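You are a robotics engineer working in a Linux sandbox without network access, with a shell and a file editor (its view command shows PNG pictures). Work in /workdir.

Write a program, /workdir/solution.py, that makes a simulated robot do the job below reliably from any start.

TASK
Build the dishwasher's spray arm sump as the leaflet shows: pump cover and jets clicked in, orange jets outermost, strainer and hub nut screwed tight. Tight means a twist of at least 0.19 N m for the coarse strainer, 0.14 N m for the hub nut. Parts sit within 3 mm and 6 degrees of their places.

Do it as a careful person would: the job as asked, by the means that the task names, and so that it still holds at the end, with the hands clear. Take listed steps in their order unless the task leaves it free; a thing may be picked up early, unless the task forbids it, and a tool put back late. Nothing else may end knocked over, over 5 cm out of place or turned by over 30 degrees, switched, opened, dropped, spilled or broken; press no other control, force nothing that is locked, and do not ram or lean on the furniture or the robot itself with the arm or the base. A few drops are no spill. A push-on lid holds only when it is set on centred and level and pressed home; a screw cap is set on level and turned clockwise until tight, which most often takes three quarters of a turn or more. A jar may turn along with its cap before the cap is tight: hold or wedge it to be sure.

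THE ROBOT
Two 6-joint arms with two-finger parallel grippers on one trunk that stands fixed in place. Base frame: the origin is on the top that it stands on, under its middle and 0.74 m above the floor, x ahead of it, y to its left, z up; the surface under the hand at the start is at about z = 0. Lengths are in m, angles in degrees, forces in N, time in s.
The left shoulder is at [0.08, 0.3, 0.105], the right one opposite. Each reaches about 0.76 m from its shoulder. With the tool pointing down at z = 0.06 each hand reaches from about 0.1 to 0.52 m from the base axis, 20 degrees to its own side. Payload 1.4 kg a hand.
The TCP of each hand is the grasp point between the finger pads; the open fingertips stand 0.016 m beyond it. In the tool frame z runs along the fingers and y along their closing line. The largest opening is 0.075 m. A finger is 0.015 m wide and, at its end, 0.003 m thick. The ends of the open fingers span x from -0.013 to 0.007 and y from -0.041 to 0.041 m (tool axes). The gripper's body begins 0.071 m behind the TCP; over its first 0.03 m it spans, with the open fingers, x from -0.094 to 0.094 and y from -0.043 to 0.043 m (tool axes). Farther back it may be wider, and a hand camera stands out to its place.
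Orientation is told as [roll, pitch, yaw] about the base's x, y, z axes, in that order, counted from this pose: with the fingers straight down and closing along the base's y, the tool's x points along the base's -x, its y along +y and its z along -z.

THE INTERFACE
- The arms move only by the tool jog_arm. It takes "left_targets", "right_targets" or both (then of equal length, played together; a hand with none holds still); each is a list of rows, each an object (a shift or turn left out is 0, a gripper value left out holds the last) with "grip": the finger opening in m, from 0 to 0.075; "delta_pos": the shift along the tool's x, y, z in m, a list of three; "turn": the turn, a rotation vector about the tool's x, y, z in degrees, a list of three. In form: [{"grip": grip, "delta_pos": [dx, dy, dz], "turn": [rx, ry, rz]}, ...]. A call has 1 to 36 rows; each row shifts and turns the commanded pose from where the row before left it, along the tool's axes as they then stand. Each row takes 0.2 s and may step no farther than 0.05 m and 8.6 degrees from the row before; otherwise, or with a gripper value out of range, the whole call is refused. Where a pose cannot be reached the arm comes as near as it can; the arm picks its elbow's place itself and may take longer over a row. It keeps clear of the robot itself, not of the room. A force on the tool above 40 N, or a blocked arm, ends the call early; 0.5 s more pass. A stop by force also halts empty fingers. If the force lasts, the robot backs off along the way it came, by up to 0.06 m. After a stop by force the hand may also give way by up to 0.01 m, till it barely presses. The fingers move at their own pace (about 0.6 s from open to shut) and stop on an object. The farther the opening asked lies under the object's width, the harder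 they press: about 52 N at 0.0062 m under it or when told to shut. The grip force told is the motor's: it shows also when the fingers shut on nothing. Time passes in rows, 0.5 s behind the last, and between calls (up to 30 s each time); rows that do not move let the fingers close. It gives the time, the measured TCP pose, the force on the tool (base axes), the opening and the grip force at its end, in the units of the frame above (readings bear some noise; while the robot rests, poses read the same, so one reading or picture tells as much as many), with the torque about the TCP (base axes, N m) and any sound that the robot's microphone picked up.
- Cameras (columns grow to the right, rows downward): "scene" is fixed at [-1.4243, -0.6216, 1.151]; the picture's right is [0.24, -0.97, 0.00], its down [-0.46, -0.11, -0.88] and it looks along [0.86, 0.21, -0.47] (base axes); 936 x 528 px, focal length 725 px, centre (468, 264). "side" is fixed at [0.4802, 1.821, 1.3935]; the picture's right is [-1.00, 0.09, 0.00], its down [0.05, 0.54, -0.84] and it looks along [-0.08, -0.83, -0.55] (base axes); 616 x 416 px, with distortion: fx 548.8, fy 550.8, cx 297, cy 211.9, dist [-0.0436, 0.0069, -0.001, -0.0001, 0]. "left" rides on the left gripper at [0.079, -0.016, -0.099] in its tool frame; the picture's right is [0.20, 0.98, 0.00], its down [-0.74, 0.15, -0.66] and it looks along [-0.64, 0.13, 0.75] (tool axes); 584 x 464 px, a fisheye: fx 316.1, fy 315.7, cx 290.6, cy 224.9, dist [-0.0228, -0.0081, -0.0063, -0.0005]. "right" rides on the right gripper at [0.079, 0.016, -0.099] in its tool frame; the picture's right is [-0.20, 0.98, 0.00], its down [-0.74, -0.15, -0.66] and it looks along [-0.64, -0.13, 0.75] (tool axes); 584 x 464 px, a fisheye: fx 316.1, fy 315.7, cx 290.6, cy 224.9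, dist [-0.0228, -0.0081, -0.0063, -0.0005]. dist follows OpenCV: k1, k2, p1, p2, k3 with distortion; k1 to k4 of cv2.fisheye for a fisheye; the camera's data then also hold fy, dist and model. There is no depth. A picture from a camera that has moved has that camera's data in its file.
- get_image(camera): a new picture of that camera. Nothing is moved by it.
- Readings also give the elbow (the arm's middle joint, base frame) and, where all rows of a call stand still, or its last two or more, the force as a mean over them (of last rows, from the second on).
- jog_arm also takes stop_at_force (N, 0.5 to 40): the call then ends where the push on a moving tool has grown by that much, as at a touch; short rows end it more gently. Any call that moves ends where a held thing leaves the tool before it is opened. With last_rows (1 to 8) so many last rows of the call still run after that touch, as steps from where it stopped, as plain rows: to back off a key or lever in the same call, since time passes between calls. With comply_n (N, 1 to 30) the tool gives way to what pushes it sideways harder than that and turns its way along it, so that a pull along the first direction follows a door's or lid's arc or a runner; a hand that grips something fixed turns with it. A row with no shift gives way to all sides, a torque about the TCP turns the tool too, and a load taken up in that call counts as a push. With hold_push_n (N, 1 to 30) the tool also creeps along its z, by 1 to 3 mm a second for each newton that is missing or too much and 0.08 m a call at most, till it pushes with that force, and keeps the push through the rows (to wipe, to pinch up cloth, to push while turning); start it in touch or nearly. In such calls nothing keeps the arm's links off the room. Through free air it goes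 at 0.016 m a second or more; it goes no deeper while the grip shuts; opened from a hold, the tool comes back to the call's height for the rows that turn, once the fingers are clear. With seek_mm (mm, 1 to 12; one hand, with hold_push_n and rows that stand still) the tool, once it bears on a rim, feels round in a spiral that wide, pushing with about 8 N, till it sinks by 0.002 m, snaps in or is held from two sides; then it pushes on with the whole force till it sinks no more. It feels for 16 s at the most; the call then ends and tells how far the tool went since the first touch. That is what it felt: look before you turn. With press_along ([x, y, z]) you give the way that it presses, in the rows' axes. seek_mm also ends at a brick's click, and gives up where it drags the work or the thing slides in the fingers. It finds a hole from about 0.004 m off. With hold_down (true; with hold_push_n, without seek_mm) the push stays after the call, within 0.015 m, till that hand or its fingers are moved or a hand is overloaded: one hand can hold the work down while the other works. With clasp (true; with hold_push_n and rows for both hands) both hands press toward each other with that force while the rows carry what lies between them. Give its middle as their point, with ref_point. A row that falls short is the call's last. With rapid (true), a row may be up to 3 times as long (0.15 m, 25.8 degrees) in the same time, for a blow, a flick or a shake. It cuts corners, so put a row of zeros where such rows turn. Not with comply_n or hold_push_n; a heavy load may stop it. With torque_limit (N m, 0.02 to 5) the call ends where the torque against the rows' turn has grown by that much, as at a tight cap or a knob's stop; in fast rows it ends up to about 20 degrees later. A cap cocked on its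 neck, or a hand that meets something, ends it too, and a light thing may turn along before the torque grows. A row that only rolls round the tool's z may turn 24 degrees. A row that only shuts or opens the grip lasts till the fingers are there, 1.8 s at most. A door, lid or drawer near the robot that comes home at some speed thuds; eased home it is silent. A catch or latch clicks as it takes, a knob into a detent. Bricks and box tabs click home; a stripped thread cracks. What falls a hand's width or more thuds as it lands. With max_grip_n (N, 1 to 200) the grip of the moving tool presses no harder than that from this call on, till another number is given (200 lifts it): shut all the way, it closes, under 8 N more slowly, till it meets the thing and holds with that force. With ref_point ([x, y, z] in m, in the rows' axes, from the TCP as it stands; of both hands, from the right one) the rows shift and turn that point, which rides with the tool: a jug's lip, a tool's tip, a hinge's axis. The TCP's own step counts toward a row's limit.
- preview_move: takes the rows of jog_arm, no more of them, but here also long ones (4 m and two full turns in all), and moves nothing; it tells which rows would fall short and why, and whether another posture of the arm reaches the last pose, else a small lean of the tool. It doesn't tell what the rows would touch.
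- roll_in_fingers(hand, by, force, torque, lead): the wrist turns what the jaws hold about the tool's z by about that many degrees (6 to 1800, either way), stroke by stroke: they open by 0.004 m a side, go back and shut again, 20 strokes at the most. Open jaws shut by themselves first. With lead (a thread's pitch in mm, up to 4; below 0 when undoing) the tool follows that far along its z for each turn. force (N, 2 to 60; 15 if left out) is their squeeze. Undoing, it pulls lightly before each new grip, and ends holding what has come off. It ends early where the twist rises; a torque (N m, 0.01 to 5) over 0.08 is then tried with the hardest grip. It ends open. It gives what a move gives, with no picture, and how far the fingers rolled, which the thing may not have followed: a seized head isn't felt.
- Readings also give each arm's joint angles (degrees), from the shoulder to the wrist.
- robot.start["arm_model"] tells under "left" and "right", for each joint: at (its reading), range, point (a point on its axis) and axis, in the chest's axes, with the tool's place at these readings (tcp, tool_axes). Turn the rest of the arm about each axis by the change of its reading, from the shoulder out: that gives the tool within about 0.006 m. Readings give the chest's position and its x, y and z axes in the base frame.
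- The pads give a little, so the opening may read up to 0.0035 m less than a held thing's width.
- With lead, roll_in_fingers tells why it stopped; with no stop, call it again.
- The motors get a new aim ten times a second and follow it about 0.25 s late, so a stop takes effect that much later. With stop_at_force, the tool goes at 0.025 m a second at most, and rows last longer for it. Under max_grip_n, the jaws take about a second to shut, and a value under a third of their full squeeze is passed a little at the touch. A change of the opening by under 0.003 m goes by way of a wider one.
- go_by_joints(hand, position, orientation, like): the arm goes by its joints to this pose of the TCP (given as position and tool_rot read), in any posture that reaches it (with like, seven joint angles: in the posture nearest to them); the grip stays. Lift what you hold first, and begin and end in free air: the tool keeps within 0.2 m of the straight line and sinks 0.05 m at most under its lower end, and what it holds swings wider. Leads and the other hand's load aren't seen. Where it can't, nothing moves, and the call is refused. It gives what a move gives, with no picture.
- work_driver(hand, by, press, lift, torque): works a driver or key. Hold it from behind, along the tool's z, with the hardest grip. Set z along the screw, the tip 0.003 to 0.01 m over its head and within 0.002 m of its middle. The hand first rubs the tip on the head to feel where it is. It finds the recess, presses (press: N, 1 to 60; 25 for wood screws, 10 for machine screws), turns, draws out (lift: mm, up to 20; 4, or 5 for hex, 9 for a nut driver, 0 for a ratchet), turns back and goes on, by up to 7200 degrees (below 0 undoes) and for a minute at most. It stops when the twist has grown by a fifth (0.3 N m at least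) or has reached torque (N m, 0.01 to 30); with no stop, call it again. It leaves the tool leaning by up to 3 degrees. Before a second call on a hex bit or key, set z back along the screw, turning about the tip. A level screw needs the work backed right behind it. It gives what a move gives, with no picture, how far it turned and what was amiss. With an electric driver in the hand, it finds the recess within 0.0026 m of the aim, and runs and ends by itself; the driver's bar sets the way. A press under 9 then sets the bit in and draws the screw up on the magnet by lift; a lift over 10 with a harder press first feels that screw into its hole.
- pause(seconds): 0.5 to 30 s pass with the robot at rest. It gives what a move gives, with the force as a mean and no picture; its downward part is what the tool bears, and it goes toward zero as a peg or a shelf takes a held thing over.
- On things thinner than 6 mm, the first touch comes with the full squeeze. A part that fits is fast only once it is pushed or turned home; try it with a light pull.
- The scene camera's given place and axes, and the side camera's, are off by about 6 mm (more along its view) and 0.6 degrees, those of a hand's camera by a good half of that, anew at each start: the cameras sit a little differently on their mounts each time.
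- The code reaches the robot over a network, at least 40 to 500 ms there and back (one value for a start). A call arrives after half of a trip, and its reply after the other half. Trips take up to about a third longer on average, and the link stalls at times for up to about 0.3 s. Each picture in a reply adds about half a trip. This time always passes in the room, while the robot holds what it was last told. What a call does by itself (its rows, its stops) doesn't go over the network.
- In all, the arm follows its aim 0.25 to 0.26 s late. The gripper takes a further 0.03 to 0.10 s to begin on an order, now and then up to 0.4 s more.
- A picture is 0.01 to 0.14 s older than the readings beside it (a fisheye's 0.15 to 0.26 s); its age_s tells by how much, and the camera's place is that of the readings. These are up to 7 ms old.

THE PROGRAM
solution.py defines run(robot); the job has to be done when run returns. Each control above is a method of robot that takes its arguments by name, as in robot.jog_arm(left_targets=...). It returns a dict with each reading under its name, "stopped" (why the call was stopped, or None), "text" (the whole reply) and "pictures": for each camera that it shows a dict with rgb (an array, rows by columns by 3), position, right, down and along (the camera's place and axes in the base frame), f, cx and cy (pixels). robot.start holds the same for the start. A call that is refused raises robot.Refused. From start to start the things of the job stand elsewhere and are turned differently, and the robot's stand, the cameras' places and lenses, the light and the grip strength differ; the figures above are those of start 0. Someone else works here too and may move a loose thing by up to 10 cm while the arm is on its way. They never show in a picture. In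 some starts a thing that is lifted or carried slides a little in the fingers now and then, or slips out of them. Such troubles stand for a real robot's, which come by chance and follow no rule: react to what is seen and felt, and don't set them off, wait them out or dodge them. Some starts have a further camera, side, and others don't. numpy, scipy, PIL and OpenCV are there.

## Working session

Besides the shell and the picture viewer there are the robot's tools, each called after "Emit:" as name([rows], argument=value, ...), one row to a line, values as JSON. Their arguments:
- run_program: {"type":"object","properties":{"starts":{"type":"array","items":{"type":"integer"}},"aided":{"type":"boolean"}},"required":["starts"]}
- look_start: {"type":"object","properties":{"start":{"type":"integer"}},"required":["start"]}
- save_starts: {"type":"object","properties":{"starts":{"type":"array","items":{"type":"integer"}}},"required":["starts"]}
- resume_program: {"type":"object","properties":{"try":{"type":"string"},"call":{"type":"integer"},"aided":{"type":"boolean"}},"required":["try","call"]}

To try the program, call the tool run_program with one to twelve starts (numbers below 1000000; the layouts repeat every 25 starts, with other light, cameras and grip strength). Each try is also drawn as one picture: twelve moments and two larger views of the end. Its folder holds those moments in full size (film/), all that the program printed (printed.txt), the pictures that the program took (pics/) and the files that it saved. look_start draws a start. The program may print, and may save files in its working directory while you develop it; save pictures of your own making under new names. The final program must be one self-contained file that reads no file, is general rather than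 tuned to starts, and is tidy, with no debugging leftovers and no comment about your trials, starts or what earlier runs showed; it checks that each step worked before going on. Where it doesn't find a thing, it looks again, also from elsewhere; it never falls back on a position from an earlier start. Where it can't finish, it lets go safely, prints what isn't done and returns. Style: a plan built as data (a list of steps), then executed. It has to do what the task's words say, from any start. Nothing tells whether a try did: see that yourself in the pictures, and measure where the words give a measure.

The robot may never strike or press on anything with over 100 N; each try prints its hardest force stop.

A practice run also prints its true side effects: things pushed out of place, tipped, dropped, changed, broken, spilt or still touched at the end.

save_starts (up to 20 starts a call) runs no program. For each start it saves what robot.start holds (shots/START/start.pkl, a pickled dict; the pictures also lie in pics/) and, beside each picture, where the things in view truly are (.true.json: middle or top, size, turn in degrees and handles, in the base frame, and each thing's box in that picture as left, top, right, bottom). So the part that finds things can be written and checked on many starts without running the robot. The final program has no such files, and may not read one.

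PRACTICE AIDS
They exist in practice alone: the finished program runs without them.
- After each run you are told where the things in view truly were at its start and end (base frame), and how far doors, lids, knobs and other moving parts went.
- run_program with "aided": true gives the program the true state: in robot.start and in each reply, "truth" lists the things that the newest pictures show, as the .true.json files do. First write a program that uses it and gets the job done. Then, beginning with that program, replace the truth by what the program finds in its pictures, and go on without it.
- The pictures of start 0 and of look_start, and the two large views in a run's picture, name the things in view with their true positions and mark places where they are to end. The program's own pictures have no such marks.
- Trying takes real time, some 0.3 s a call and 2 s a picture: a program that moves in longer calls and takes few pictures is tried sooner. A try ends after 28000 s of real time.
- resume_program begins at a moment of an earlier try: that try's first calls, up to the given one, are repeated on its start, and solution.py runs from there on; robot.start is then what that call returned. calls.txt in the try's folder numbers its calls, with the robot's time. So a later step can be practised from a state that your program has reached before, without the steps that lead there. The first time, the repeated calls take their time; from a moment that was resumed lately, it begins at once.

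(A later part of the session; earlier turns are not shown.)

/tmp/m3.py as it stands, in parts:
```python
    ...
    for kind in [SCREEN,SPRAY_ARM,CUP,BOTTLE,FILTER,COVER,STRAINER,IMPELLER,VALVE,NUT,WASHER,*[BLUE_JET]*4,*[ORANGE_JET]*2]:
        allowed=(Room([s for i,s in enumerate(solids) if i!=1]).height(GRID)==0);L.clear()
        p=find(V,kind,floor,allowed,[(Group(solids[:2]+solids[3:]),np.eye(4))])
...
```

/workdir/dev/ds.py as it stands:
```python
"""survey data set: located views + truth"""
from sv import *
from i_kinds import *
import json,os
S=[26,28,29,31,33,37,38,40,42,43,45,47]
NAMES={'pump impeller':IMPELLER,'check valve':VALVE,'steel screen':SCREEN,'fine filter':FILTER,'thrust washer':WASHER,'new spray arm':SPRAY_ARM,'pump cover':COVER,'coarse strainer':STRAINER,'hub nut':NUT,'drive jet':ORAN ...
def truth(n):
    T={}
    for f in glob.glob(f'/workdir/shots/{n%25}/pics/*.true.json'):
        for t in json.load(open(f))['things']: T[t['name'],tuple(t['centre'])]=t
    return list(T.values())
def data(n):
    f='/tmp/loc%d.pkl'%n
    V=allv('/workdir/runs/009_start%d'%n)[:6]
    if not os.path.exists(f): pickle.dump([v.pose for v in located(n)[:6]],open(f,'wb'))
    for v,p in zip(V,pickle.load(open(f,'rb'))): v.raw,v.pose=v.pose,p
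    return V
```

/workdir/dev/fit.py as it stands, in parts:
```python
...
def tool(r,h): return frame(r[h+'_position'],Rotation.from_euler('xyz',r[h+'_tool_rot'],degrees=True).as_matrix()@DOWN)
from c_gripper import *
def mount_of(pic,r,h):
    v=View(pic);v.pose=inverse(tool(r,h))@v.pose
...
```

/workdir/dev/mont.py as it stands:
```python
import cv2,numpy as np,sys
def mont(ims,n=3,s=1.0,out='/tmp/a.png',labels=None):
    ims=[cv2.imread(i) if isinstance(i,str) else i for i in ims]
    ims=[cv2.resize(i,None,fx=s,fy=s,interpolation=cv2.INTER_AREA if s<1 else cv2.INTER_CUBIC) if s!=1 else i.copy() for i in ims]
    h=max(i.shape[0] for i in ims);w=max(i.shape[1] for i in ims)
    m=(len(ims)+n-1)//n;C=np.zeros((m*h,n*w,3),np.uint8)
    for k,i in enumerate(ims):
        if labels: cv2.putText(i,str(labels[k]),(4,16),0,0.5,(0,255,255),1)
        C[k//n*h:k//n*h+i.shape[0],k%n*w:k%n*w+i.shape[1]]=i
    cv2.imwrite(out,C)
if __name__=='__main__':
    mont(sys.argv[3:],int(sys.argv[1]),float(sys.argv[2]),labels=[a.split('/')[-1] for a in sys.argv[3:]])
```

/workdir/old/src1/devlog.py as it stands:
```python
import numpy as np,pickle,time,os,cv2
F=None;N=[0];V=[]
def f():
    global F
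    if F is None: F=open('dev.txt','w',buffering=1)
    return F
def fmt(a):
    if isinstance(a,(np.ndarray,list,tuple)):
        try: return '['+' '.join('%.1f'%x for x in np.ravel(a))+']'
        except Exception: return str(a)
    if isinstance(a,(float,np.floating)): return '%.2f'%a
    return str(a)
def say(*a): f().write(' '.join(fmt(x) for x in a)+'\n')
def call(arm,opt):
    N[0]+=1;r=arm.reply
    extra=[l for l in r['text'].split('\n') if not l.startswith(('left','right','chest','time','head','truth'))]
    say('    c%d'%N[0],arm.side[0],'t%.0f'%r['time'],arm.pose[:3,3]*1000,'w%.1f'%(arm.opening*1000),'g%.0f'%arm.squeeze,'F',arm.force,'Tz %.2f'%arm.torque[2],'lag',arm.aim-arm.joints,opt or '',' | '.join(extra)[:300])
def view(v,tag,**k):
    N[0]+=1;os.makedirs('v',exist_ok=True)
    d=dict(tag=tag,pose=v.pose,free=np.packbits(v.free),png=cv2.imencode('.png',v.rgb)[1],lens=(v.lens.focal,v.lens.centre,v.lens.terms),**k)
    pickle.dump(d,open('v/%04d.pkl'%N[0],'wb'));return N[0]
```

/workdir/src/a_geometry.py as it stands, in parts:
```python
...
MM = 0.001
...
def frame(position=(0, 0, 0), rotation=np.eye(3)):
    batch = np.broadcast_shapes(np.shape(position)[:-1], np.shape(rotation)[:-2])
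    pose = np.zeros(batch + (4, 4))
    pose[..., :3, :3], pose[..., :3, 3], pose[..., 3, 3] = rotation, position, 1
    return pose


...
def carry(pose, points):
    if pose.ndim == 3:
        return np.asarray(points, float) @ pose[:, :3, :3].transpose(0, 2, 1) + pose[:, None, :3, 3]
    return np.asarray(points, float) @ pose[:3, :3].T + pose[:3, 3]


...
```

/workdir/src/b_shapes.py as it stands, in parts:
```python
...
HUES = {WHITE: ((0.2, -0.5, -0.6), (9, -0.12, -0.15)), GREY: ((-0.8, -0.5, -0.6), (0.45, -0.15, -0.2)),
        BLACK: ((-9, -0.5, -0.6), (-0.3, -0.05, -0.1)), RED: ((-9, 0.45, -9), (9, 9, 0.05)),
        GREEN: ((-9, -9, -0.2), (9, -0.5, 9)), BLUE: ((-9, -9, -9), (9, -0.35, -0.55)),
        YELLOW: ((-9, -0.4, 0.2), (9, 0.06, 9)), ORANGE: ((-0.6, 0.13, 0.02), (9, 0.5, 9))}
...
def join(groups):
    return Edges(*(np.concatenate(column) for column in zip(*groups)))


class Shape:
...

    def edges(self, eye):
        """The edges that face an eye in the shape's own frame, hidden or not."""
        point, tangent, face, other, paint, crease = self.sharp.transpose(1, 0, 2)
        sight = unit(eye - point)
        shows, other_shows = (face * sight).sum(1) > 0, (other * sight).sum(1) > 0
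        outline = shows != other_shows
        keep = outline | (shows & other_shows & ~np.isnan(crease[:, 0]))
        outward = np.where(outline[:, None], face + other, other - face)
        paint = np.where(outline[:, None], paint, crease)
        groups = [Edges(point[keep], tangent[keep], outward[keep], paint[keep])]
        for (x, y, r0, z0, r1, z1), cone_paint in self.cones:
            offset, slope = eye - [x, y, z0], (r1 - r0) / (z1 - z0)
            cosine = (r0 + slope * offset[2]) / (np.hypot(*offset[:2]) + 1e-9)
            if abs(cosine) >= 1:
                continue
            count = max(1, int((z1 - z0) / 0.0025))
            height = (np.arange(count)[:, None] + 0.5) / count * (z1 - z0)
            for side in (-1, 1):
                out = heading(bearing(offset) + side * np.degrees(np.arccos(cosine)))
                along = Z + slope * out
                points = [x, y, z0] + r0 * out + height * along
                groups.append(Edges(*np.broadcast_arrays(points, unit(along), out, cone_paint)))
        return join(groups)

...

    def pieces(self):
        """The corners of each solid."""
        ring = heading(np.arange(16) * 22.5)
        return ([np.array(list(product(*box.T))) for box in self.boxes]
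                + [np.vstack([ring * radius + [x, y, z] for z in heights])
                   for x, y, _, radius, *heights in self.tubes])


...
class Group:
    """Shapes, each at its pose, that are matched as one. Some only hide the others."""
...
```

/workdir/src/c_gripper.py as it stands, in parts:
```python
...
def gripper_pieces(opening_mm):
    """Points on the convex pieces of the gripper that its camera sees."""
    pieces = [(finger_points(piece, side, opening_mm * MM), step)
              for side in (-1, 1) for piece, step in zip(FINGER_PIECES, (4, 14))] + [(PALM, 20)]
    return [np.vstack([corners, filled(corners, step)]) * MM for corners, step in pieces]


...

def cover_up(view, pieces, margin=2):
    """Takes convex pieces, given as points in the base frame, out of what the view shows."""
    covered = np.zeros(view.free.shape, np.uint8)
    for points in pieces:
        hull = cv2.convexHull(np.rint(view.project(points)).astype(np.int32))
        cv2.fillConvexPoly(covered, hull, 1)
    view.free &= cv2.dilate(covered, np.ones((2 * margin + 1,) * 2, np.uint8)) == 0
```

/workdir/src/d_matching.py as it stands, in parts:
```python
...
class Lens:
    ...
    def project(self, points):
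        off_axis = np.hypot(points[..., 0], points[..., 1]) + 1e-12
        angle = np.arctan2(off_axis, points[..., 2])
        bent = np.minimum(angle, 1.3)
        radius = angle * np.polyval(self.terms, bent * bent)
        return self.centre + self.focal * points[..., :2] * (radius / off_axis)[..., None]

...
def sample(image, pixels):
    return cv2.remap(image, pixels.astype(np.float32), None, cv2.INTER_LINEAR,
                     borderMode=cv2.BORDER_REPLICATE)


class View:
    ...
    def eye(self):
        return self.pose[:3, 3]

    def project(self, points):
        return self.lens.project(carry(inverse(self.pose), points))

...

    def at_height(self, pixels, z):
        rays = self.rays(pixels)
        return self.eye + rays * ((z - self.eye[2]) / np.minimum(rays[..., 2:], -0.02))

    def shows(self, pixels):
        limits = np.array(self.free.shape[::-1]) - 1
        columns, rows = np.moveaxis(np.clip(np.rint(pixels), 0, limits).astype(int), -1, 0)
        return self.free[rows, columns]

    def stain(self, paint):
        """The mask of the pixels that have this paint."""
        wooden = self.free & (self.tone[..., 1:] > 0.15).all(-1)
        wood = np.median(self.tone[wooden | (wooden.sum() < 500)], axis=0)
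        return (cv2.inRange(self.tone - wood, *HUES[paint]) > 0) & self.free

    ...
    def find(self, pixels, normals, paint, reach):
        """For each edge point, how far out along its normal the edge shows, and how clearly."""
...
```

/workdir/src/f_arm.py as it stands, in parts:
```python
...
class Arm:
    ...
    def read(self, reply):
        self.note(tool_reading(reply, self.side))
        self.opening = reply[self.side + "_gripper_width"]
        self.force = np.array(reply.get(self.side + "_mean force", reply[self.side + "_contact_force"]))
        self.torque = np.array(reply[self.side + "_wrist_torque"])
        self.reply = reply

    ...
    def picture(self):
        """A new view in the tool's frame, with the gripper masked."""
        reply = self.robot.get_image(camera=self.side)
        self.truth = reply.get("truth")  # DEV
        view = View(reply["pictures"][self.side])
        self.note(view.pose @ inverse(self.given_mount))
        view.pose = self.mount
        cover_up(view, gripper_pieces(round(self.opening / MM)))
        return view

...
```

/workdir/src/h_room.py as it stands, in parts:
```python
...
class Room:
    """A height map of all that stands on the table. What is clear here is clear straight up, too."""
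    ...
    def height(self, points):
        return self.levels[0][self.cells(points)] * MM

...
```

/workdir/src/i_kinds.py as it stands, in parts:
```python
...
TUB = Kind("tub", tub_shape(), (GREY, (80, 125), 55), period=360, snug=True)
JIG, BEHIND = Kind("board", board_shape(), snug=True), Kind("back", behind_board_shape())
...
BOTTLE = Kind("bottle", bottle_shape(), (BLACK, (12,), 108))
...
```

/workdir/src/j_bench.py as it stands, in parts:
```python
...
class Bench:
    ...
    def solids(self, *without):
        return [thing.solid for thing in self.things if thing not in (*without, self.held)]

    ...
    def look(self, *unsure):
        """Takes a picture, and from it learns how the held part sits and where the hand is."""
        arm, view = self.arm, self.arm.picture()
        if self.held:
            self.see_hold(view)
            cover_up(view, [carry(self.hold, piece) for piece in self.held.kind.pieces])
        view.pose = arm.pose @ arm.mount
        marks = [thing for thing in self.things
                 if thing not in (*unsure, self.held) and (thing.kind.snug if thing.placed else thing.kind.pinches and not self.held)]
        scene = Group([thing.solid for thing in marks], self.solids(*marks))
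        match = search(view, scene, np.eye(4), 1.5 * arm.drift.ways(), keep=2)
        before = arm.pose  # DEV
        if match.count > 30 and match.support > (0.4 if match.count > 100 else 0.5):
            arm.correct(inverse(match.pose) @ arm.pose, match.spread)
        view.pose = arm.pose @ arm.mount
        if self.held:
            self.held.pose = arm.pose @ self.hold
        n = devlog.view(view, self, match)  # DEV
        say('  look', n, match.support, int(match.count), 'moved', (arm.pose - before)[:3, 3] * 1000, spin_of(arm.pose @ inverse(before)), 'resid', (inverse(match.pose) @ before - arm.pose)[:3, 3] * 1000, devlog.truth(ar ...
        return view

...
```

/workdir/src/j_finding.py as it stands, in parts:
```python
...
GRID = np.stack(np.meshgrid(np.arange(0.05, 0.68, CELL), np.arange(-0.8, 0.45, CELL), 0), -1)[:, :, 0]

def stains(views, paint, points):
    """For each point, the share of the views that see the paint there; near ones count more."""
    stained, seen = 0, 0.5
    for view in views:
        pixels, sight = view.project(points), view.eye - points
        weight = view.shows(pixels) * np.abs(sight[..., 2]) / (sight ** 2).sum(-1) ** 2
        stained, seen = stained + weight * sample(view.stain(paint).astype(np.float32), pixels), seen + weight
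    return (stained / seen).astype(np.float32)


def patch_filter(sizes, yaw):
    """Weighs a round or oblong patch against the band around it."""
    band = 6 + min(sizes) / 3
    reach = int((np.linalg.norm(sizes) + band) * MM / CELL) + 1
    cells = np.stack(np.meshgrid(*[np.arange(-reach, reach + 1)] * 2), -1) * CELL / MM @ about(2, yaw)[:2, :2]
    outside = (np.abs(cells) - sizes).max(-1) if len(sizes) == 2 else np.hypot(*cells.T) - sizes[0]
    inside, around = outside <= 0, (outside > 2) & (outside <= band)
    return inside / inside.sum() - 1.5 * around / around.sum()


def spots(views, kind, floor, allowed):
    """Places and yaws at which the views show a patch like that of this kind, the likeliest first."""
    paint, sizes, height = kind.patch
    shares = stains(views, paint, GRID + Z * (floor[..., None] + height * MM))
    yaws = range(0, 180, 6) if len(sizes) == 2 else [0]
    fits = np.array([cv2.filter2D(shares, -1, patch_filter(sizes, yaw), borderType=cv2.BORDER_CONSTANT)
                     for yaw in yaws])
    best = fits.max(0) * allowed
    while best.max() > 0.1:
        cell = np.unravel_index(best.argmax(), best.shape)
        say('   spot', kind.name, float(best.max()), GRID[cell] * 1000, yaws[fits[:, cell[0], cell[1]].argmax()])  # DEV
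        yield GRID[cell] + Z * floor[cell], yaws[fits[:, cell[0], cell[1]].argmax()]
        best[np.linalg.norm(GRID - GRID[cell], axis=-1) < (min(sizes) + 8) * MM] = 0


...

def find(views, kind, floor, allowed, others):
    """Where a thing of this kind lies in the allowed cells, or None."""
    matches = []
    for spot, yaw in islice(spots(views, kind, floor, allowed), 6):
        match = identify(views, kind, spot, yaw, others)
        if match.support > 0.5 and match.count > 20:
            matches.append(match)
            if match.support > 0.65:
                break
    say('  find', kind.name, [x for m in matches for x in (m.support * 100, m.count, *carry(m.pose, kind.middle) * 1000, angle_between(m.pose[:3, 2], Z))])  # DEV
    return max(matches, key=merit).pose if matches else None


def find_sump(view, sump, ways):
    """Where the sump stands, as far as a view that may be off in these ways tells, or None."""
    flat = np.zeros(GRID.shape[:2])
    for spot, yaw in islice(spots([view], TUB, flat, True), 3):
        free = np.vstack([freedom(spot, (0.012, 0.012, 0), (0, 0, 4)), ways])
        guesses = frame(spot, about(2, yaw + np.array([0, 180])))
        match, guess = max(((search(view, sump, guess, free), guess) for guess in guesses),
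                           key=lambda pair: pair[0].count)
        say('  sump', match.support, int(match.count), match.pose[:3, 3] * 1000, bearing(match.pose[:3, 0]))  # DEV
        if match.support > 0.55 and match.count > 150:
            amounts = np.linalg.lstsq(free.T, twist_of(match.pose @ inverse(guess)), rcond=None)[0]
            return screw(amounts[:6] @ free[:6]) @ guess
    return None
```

```bash
cd /workdir; python3 - <<'E'
p='src/c_gripper.py';s=open(p).read()
a=s.index('def cover_up')
s=s[:a].rstrip()+'\n'
open(p,'w').write(s)
p='src/d_matching.py';s=open(p).read()
s=s.replace('''    def shows(self, pixels):''','''    def beside(self, pieces):
        """The mask of the free pixels beside convex pieces, which are given by points."""
        covered = np.zeros(self.free.shape, np.uint8)
        for points in pieces:
            cv2.fillConvexPoly(covered, cv2.convexHull(np.rint(self.project(points)).astype(np.int32)), 1)
        return self.free & (cv2.dilate(covered, np.ones((5, 5), np.uint8)) == 0)

    def shows(self, pixels):''')
s=s.replace("return (cv2.inRange(self.tone - wood, *HUES[paint]) > 0) & self.free","return cv2.inRange(self.tone - wood, *HUES[paint]) > 0")
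s=s.replace('''    def at_height(self, pixels, z):
        rays = self.rays(pixels)
        return self.eye + rays * ((z - self.eye[2]) / np.minimum(rays[..., 2:], -0.02))

''','')
open(p,'w').write(s)
p='src/f_arm.py';s=open(p).read()
s=s.replace("cover_up(view, gripper_pieces(round(self.opening / MM)))","view.free = view.beside(gripper_pieces(round(self.opening / MM)))")
open(p,'w').write(s)
p='src/j_bench.py';s=open(p).read()
s=s.replace("cover_up(view, [carry(self.hold, piece) for piece in self.held.kind.pieces])","view.free = view.beside(carry(self.hold, piece) for piece in self.held.kind.pieces)")
open(p,'w').write(s)
p='dev/fit.py';s=open(p).read()
s=s.replace("from c_gripper import *","from c_gripper import *\ndef cover_up(v,p): v.free=v.beside(p)")
open(p,'w').write(s)
p='src/b_shapes.py';s=open(p).read()
s=s.replace("(-0.3, -0.05, -0.1)","(0, -0.08, -0.12)")
s=s.replace('''    def edges(self, eye):
        groups = []
        for shape, pose in self.members:''','''    def pieces(self):
        return [carry(pose, piece) for shape, pose in self.members for piece in shape.pieces()]

    def edges(self, eye):
        groups = []
        for shape, pose in self.members:''')
open(p,'w').write(s)
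p='src/j_finding.py';s=open(p).read()
a=s.index('def stains');b=s.index('def patch_filter')
s=s[:a]+'''def stains(views, paint, points, known):
    """For each point, the share of the views that see the paint there; near ones count more."""
    stained, seen = 0, 0.5
    for view in views:
        sight, clear = view.eye - points, view.beside(known)
        weight = np.abs(sight[..., 2]) / (sight ** 2).sum(-1) ** 2
        masks = sample(np.dstack([clear, clear & view.stain(paint)]).astype(np.float32), view.project(points))
        stained, seen = stained + weight * masks[..., 1], seen + weight * masks[..., 0]
    return (stained / seen).astype(np.float32)


'''+s[b:]
s=s.replace("def spots(views, kind, floor, allowed):","def spots(views, kind, floor, known=()):").replace("height * MM))\n","height * MM), known)\n").replace("best = fits.max(0) * allowed","best = fits.max(0)")
s=s.replace("def find(views, kind, floor, allowed, others):","def find(views, kind, floor, known, others):").replace("in the allowed cells, or None","beside the known pieces, or None").replace("spots(views, kind, floor, allowed), 6)","spots(views, kind, floor, known), 8)").replace("TUB, flat, True)","TUB, flat)")
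open(p,'w').write(s)
p='/tmp/m3.py';s=open(p).read()
s=s.replace("allowed=(Room([s for i,s in enumerate(solids) if i!=1]).height(GRID)==0)","allowed=Group([s for i,s in enumerate(solids) if i!=1]).pieces()")
open(p,'w').write(s)
E
(dev/py /tmp/m3.py 26,28,29,31,33,37 > /tmp/o5 2>&1 &) ; dev/py /tmp/m3.py 38,40,42,43,45,47; sleep 25; cat /tmp/o5
```

```text
38 17s 
40 20s steel screen NONE
42 17s 
43 17s 
45 16s 
47 16s steel screen NONE
26 16s 
28 17s 
29 35s   find coarse strainer [52.3 30.3 513.2 400.3 31.3 82.8 51.4 31.4 482.2 380.0 34.2 81.8] e1000 tilt 83/83
31 22s steel screen NONE
33 16s   find steel screen [52.7 120.7 385.9 198.5 34.8 4.9] e14 tilt 5/0
37 16s steel screen NONE
```

```bash
cd /workdir; dev/py /tmp/m3.py 29 strainer | head -12| cut -c1-150;  dev/py /tmp/m3.py 38,45 strainer | cut -c1-150; dev/py - <<'E'
from ds import *
print([t for t in truth(29) if 'strainer' in t['name']])
E
```

```text
   spot coarse strainer 0.38 [77.5 -207.5 0.0] 0
     tilt 0 [(-63, (0.25), 15), (-72, (0.23), 8), (-72, (0.22), 14)]
     tilt 84 [(2, (0.41), 73), (-1, (0.4), 72), (-8, (0.38), 72)]
   spot coarse strainer 0.35 [95.0 -740.0 0.0] 0
     tilt 0 [(-24, (0.15), 2), (-29, (0.17), 2), (-31, (0.15), 3)]
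     tilt 84 [(-3, (0.38), 89), (-3, (0.37), 83), (-14, (0.24), 85)]
   spot coarse strainer 0.32 [427.5 -432.5 0.0] 0
     tilt 0 [(-90, (0.15), 3), (-115, (0.13), 4), (-117, (0.12), 4)]
     tilt 84 [(-93, (0.18), 95), (-96, (0.16), 79), (-100, (0.13), 94)]
   spot coarse strainer 0.30 [515.0 397.5 0.0] 0
     tilt 0 [(0, (0.4), 16), (-6, (0.34), 11), (-10, (0.29), 13)]
     tilt 84 [(7, (0.52), 83), (5, (0.49), 82), (5, (0.48), 86)]
   spot coarse strainer 0.64 [440.0 -597.5 0.0] 0
     tilt 0 [(34, (0.53), 8), (30, (0.52), 9), (24, (0.5), 10)]
     tilt 84 [(99, (0.85), 82), (95, (0.83), 76), (94, (0.83), 76)]
  find coarse strainer [85.0 187.0 441.7 -603.9 25.2 82.4]
38 16s 
   spot coarse strainer 0.68 [430.0 -592.5 0.0] 0
     tilt 0 [(24, (0.49), 9), (12, (0.45), 10), (11, (0.45), 8)]
     tilt 84 [(89, (0.78), 82), (87, (0.77), 76), (74, (0.72), 82)]
  find coarse strainer [77.9 182.3 432.6 -596.6 24.9 82.2]
45 16s 
[{'name': 'coarse strainer', 'centre': [0.497, -0.6, 0.027], 'size': [0.056, 0.056, 0.061], 'yaw': -175.0, 'tilt': 83, 'foot_top_z': [-0.014, 0.067]}]
```

```bash
cd /workdir; cat src/j_finding.py | sed -n 1,45p; cat > /tmp/m4.py <<'E'
from ds import *
from j_finding import *
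from mont import mont
V=data(29);floor=np.minimum(Room([(JIG.shape,J)]).height(GRID),BOARD*MM);ims=[]
known=Group([(TUB.shape,J),(BEHIND.shape,J),(BOTTLE.shape,frame((.338,-.612,0)))]).pieces()
for v in V[:4]:
    im=v.rgb[...,::-1].copy();m=v.beside(known);im[~m]//=3;im[m&v.stain(BLACK)]=(255,0,255);ims.append(im)
mont(ims,4,.7)
E
dev/py /tmp/m4.py
```

```text
from i_kinds import *  # DEV
from devlog import say  # DEV


# ---------------------------------------------------------------- finding things

CELL = 0.0025
GRID = np.stack(np.meshgrid(np.arange(0.05, 0.68, CELL), np.arange(-0.8, 0.45, CELL), 0), -1)[:, :, 0]


def stains(views, paint, points, known):
    """For each point, the share of the views that see the paint there; near ones count more."""
    stained, seen = 0, 0.5
    for view in views:
        sight, clear = view.eye - points, view.beside(known)
        weight = np.abs(sight[..., 2]) / (sight ** 2).sum(-1) ** 2
        masks = sample(np.dstack([clear, clear & view.stain(paint)]).astype(np.float32), view.project(points))
        stained, seen = stained + weight * masks[..., 1], seen + weight * masks[..., 0]
    return (stained / seen).astype(np.float32)


def patch_filter(sizes, yaw):
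    """Weighs a round or oblong patch against the band around it."""
    band = 6 + min(sizes) / 3
    reach = int((np.linalg.norm(sizes) + band) * MM / CELL) + 1
    cells = np.stack(np.meshgrid(*[np.arange(-reach, reach + 1)] * 2), -1) * CELL / MM @ about(2, yaw)[:2, :2]
    outside = (np.abs(cells) - sizes).max(-1) if len(sizes) == 2 else np.hypot(*cells.T) - sizes[0]
    inside, around = outside <= 0, (outside > 2) & (outside <= band)
    return inside / inside.sum() - 1.5 * around / around.sum()


def spots(views, kind, floor, known=()):
    """Places and yaws at which the views show a patch like that of this kind, the likeliest first."""
    paint, sizes, height = kind.patch
    shares = stains(views, paint, GRID + Z * (floor[..., None] + height * MM), known)
    yaws = range(0, 180, 6) if len(sizes) == 2 else [0]
    fits = np.array([cv2.filter2D(shares, -1, patch_filter(sizes, yaw), borderType=cv2.BORDER_CONSTANT)
                     for yaw in yaws])
    best = fits.max(0)
    while best.max() > 0.1:
        cell = np.unravel_index(best.argmax(), best.shape)
        say('   spot', kind.name, float(best.max()), GRID[cell] * 1000, yaws[fits[:, cell[0], cell[1]].argmax()])  # DEV
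        yield GRID[cell] + Z * floor[cell], yaws[fits[:, cell[0], cell[1]].argmax()]
        best[np.linalg.norm(GRID - GRID[cell], axis=-1) < (min(sizes) + 8) * MM] = 0
```

View /tmp/a.png

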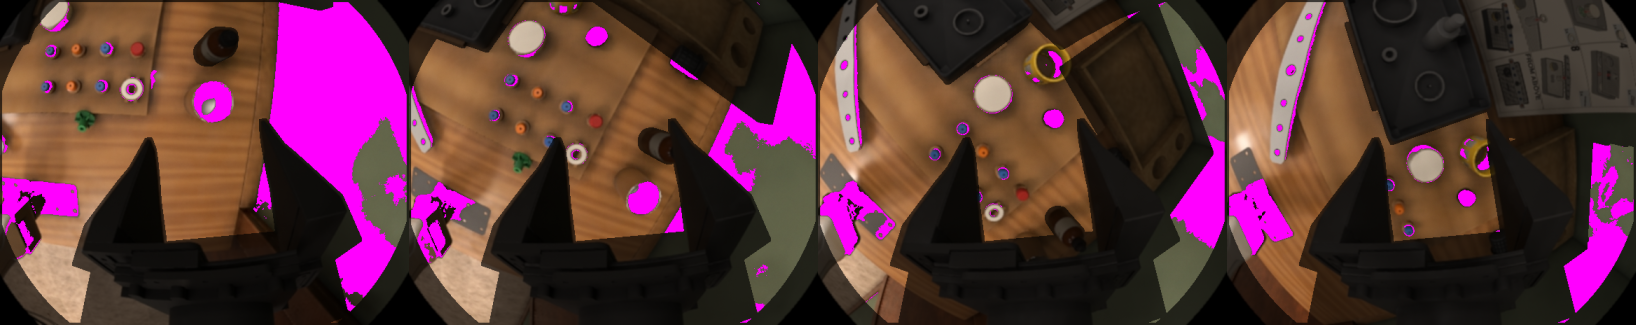

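```bash
cd /workdir; python3 - <<'E'
p='src/j_finding.py';s=open(p).read()
s=s.replace("best = fits.max(0)\n","best = fits.max(0) * (floor >= 0)\n")
s=s.replace('''"""Places and yaws at which the views show a patch like that of this kind, the likeliest first."""''','''"""Places and yaws at which the views show a patch like that of this kind, the likeliest first.
    The floor tells the height of each cell, and is below zero where nothing is sought."""''')
s=s.replace("match.support > 0.5 and match.count > 20","match.support > 0.54 and match.count > 20")
open(p,'w').write(s)
p='/tmp/m3.py';s=open(p).read()
s=s.replace("if i!=1]).pieces()","if i not in(1,2,3)]).pieces()").replace("    out=[]\n","    out=[];floor[(Room(solids[2:]).height(GRID)>0)|(np.linalg.norm(GRID-(.06,-.3,0),axis=-1)>.66)]=-.001\n")
open(p,'w').write(s)
E
cp /tmp/m3.py dev/findtest.py
(dev/py /tmp/m3.py 26,28,29,31,33,37 > /tmp/o5 2>&1 &) ; dev/py /tmp/m3.py 38,40,42,43,45,47; sleep 20; cat /tmp/o5; dev/py - <<'E'
from ds import *
for n in range(24):
    print(n,' | '.join('%s %s t%d y%d'%(t['name'].split()[-1],np.rint(np.array(t['centre'])*1000).astype(int).tolist(),t['tilt'],t['yaw']) for t in sorted(truth(n),key=lambda t:t['name']) if t['name'] in('pump impeller','coarse strainer','hub nut','pump cover','new spray arm')).replace(', ',','))
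E
```

```text
38 15s 
40 19s steel screen NONE
42 16s 
43 15s steel screen NONE
45 14s 
47 15s steel screen NONE
26 14s 
28 16s   find steel screen [54.4 134.4 387.2 199.3 34.9 4.2] e15 tilt 4/0
29 15s 
31 19s steel screen NONE
33 15s steel screen NONE
37 15s steel screen NONE
0 strainer [452,-438,49] t0 y76 | nut [282,-263,29] t0 y88 | arm [178,-159,8] t0 y92 | cover [391,-345,32] t0 y-90 | impeller [449,-573,12] t0 y-71
1 strainer [492,-608,26] t83 y156 | nut [165,-515,11] t180 y80 | arm [273,-170,26] t0 y-90 | cover [188,-217,14] t0 y115 | impeller [432,-427,30] t0 y22
2 strainer [401,-424,49] t0 y-111 | nut [204,-529,11] t0 y79 | arm [179,-204,8] t0 y81 | cover [404,-507,32] t0 y-101 | impeller [414,-580,12] t0 y160
3 strainer [189,-328,31] t0 y-159 | nut [445,-503,29] t0 y-153 | arm [216,-111,25] t10 y-125 | cover [401,-398,32] t0 y-175 | impeller [179,-459,12] t0 y-124
4 strainer [497,-600,27] t83 y-175 | nut [444,-439,29] t0 y-137 | arm [239,-124,26] t0 y57 | cover [391,-345,32] t0 y-90 | impeller [207,-422,20] t40 y83
5 strainer [436,-464,49] t0 y-24 | nut [176,-467,11] t0 y16 | arm [292,-158,26] t0 y86 | cover [194,-160,14] t0 y83 | impeller [464,-564,12] t0 y-113
6 strainer [472,-498,49] t0 y-36 | nut [178,-535,11] t0 y27 | arm [185,-247,8] t0 y-87 | cover [300,-272,32] t0 y-103 | impeller [293,-183,30] t0 y-91
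7 strainer [478,-460,49] t0 y-90 | nut [205,-380,11] t0 y154 | arm [241,-166,26] t0 y-94 | cover [441,-578,14] t0 y7 | impeller [404,-334,30] t0 y122
8 strainer [383,-513,49] t0 y-21 | nut [201,-412,11] t0 y59 | arm [186,-142,19] t12 y104 | cover [403,-380,32] t0 y-98 | impeller [482,-562,12] t120 y46
9 strainer [187,-449,31] t0 y31 | nut [425,-548,11] t0 y-46 | arm [198,-142,21] t12 y109 | cover [391,-345,32] t0 y-90 | impeller [491,-427,30] t0 y7
10 strainer [491,-589,26] t83 y-164 | nut [198,-412,11] t0 y15 | arm [179,-157,8] t0 y94 | cover [382,-497,32] t0 y-173 | impeller [398,-425,30] t0 y-90
11 strainer [475,-551,31] t0 y-49 | nut [388,-514,29] t0 y171 | arm [185,-157,8] t0 y88 | cover [296,-168,32] t0 y168 | impeller [190,-384,12] t0 y-113
12 strainer [262,-284,49] t0 y-163 | nut [201,-447,11] t0 y42 | arm [176,-180,8] t0 y84 | cover [272,-195,32] t0 y-90 | impeller [382,-551,12] t0 y-2
13 strainer [441,-604,26] t83 y-148 | nut [360,-554,16] t90 y174 | arm [191,-181,8] t0 y-88 | cover [391,-345,32] t0 y-90 | impeller [380,-454,30] t0 y39
14 strainer [454,-561,31] t0 y167 | nut [432,-433,29] t0 y114 | arm [196,-82,22] t10 y116 | cover [391,-345,32] t0 y-90 | impeller [207,-459,20] t43 y107
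15 strainer [453,-567,31] t0 y2 | nut [447,-490,29] t0 y95 | arm [273,-170,26] t0 y-90 | cover [180,-376,14] t0 y-174 | impeller [209,-314,20] t49 y148
16 strainer [490,-502,49] t0 y-168 | nut [204,-520,11] t0 y-49 | arm [273,-170,26] t0 y-90 | cover [389,-414,32] t0 y100 | impeller [203,-239,20] t33 y132
17 strainer [424,-460,49] t0 y-100 | nut [197,-495,16] t90 y67 | arm [273,-170,26] t0 y-90 | cover [170,-213,14] t0 y-11 | impeller [427,-579,12] t0 y-70
18 strainer [478,-460,49] t0 y-90 | nut [152,-297,11] t180 y-94 | arm [196,-50,23] t7 y136 | cover [487,-558,14] t0 y-54 | impeller [183,-508,12] t0 y16
19 strainer [478,-460,49] t0 y-90 | nut [369,-481,29] t0 y7 | arm [208,-70,23] t12 y114 | cover [408,-363,32] t0 y12 | impeller [406,-558,12] t0 y27
20 strainer [432,-596,27] t83 y-2 | nut [180,-410,11] t0 y-131 | arm [250,-184,26] t0 y106 | cover [408,-410,32] t0 y174 | impeller [202,-533,12] t0 y78
21 strainer [478,-460,49] t0 y-90 | nut [269,-206,29] t0 y-91 | arm [170,-226,8] t0 y-101 | cover [300,-88,32] t0 y101 | impeller [295,-300,30] t0 y103
22 strainer [454,-466,49] t0 y-115 | nut [416,-571,11] t0 y112 | arm [204,-158,22] t12 y111 | cover [196,-358,23] t21 y49 | impeller [195,-506,12] t0 y164
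23 strainer [478,-460,49] t0 y-90 | nut [165,-385,11] t0 y-22 | arm [217,-182,25] t12 y118 | cover [380,-500,32] t0 y-12 | impeller [179,-474,12] t0 y-124
```

```bash
cd /workdir; cat runs/01[1-4]*/dev.txt | awk '$1=="look"{b=int($3*10); h[b]++; if($3<0.55) print $2,$3,$4} END{for(i=0;i<10;i++) printf "%d:%d ",i,h[i]; print ""}' | tr '\n' ';'; echo; grep -h -E "^  look|=====" runs/010_start27/dev.txt | awk '{print $1=="look"? $2":"$3"/"$4 : $0}' | tr '\n' ' ' | cut -c1-900; echo; grep -h "SLID" runs/01[1-4]*/dev.txt | wc -l; cat runs/01[2-4]*/dev.txt | grep -E "^    c[0-9]+ r" | grep -v stopped | sed -e 's/.* F \[\([^]]*\)\].*/\1/' | awk '{f=sqrt($1*$1+$2*$2+$3*$3); h[int(f/2)]++} END{for(i=0;i<16;i++) printf "%d:%d ",2*i,h[i]; print ""}'
```

```text
77 0.52 21;111 0.48 22;113 0.39 176;115 0.39 174;118 0.43 181;120 0.44 180;123 0.38 147;127 0.47 102;131 0.43 126;133 0.54 66;135 0.52 39;137 0.54 28;139 0.52 30;141 0.53 27;144 0.52 31;146 0.43 173;148 0.40 162;151 0.42 166;156 0.43 169;158 0.45 243;164 0.40 200;166 0.39 204;168 0.37 185;170 0.37 189;173 0.37 204;177 0.49 469;179 0.38 189;181 0.38 195;183 0.36 164;185 0.37 169;188 0.41 201;192 0.44 293;194 0.45 258;196 0.37 201;198 0.35 182;200 0.34 183;202 0.36 194;205 0.46 249;211 0.43 247;213 0.40 214;215 0.39 201;217 0.41 211;219 0.40 204;100 0.42 9;111 0.47 19;189 0.54 221;132 0.48 22;16 0.54 23;120 0.38 10;148 0.54 229;101 0.51 197;17 0.40 12;268 0.32 101;274 0.51 214;276 0.51 176;289 0.54 168;295 0.44 199;297 0.53 181;313 0.44 208;315 0.54 186;333 0.48 208;335 0.52 172;344 0.53 176;350 0.49 195;361 0.51 172;367 0.45 198;369 0.54 183;388 0.48 206;407 0.48 212;409 0.49 180;420 0.53 179;426 0.45 195;434 0.20 24;0:0 1:0 2:1 3:18 4:33 5:45 6:107 7:267 8:86 9:11 ;
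3:0.73/1163 5:0.80/1140 ===== insert check valve 7:0.68/661 9:0.67/558 11:0.66/497 13:0.65/494 16:0.75/185 18:0.76/335 20:0.75/310 23:0.75/318 26:0.75/321 28:0.71/265 31:0.77/441 ===== insert impeller 33:0.54/199 35:0.54/194 37:0.55/189 39:0.56/182 42:0.97/26 44:0.72/287 46:0.71/278 48:0.67/237 51:0.73/526 ===== click pump cover 53:0.16/68 

15
0:141 2:402 4:260 6:242 8:152 10:40 12:5 14:0 16:2 18:0 20:2 22:1 24:0 26:1 28:0 30:1 
```

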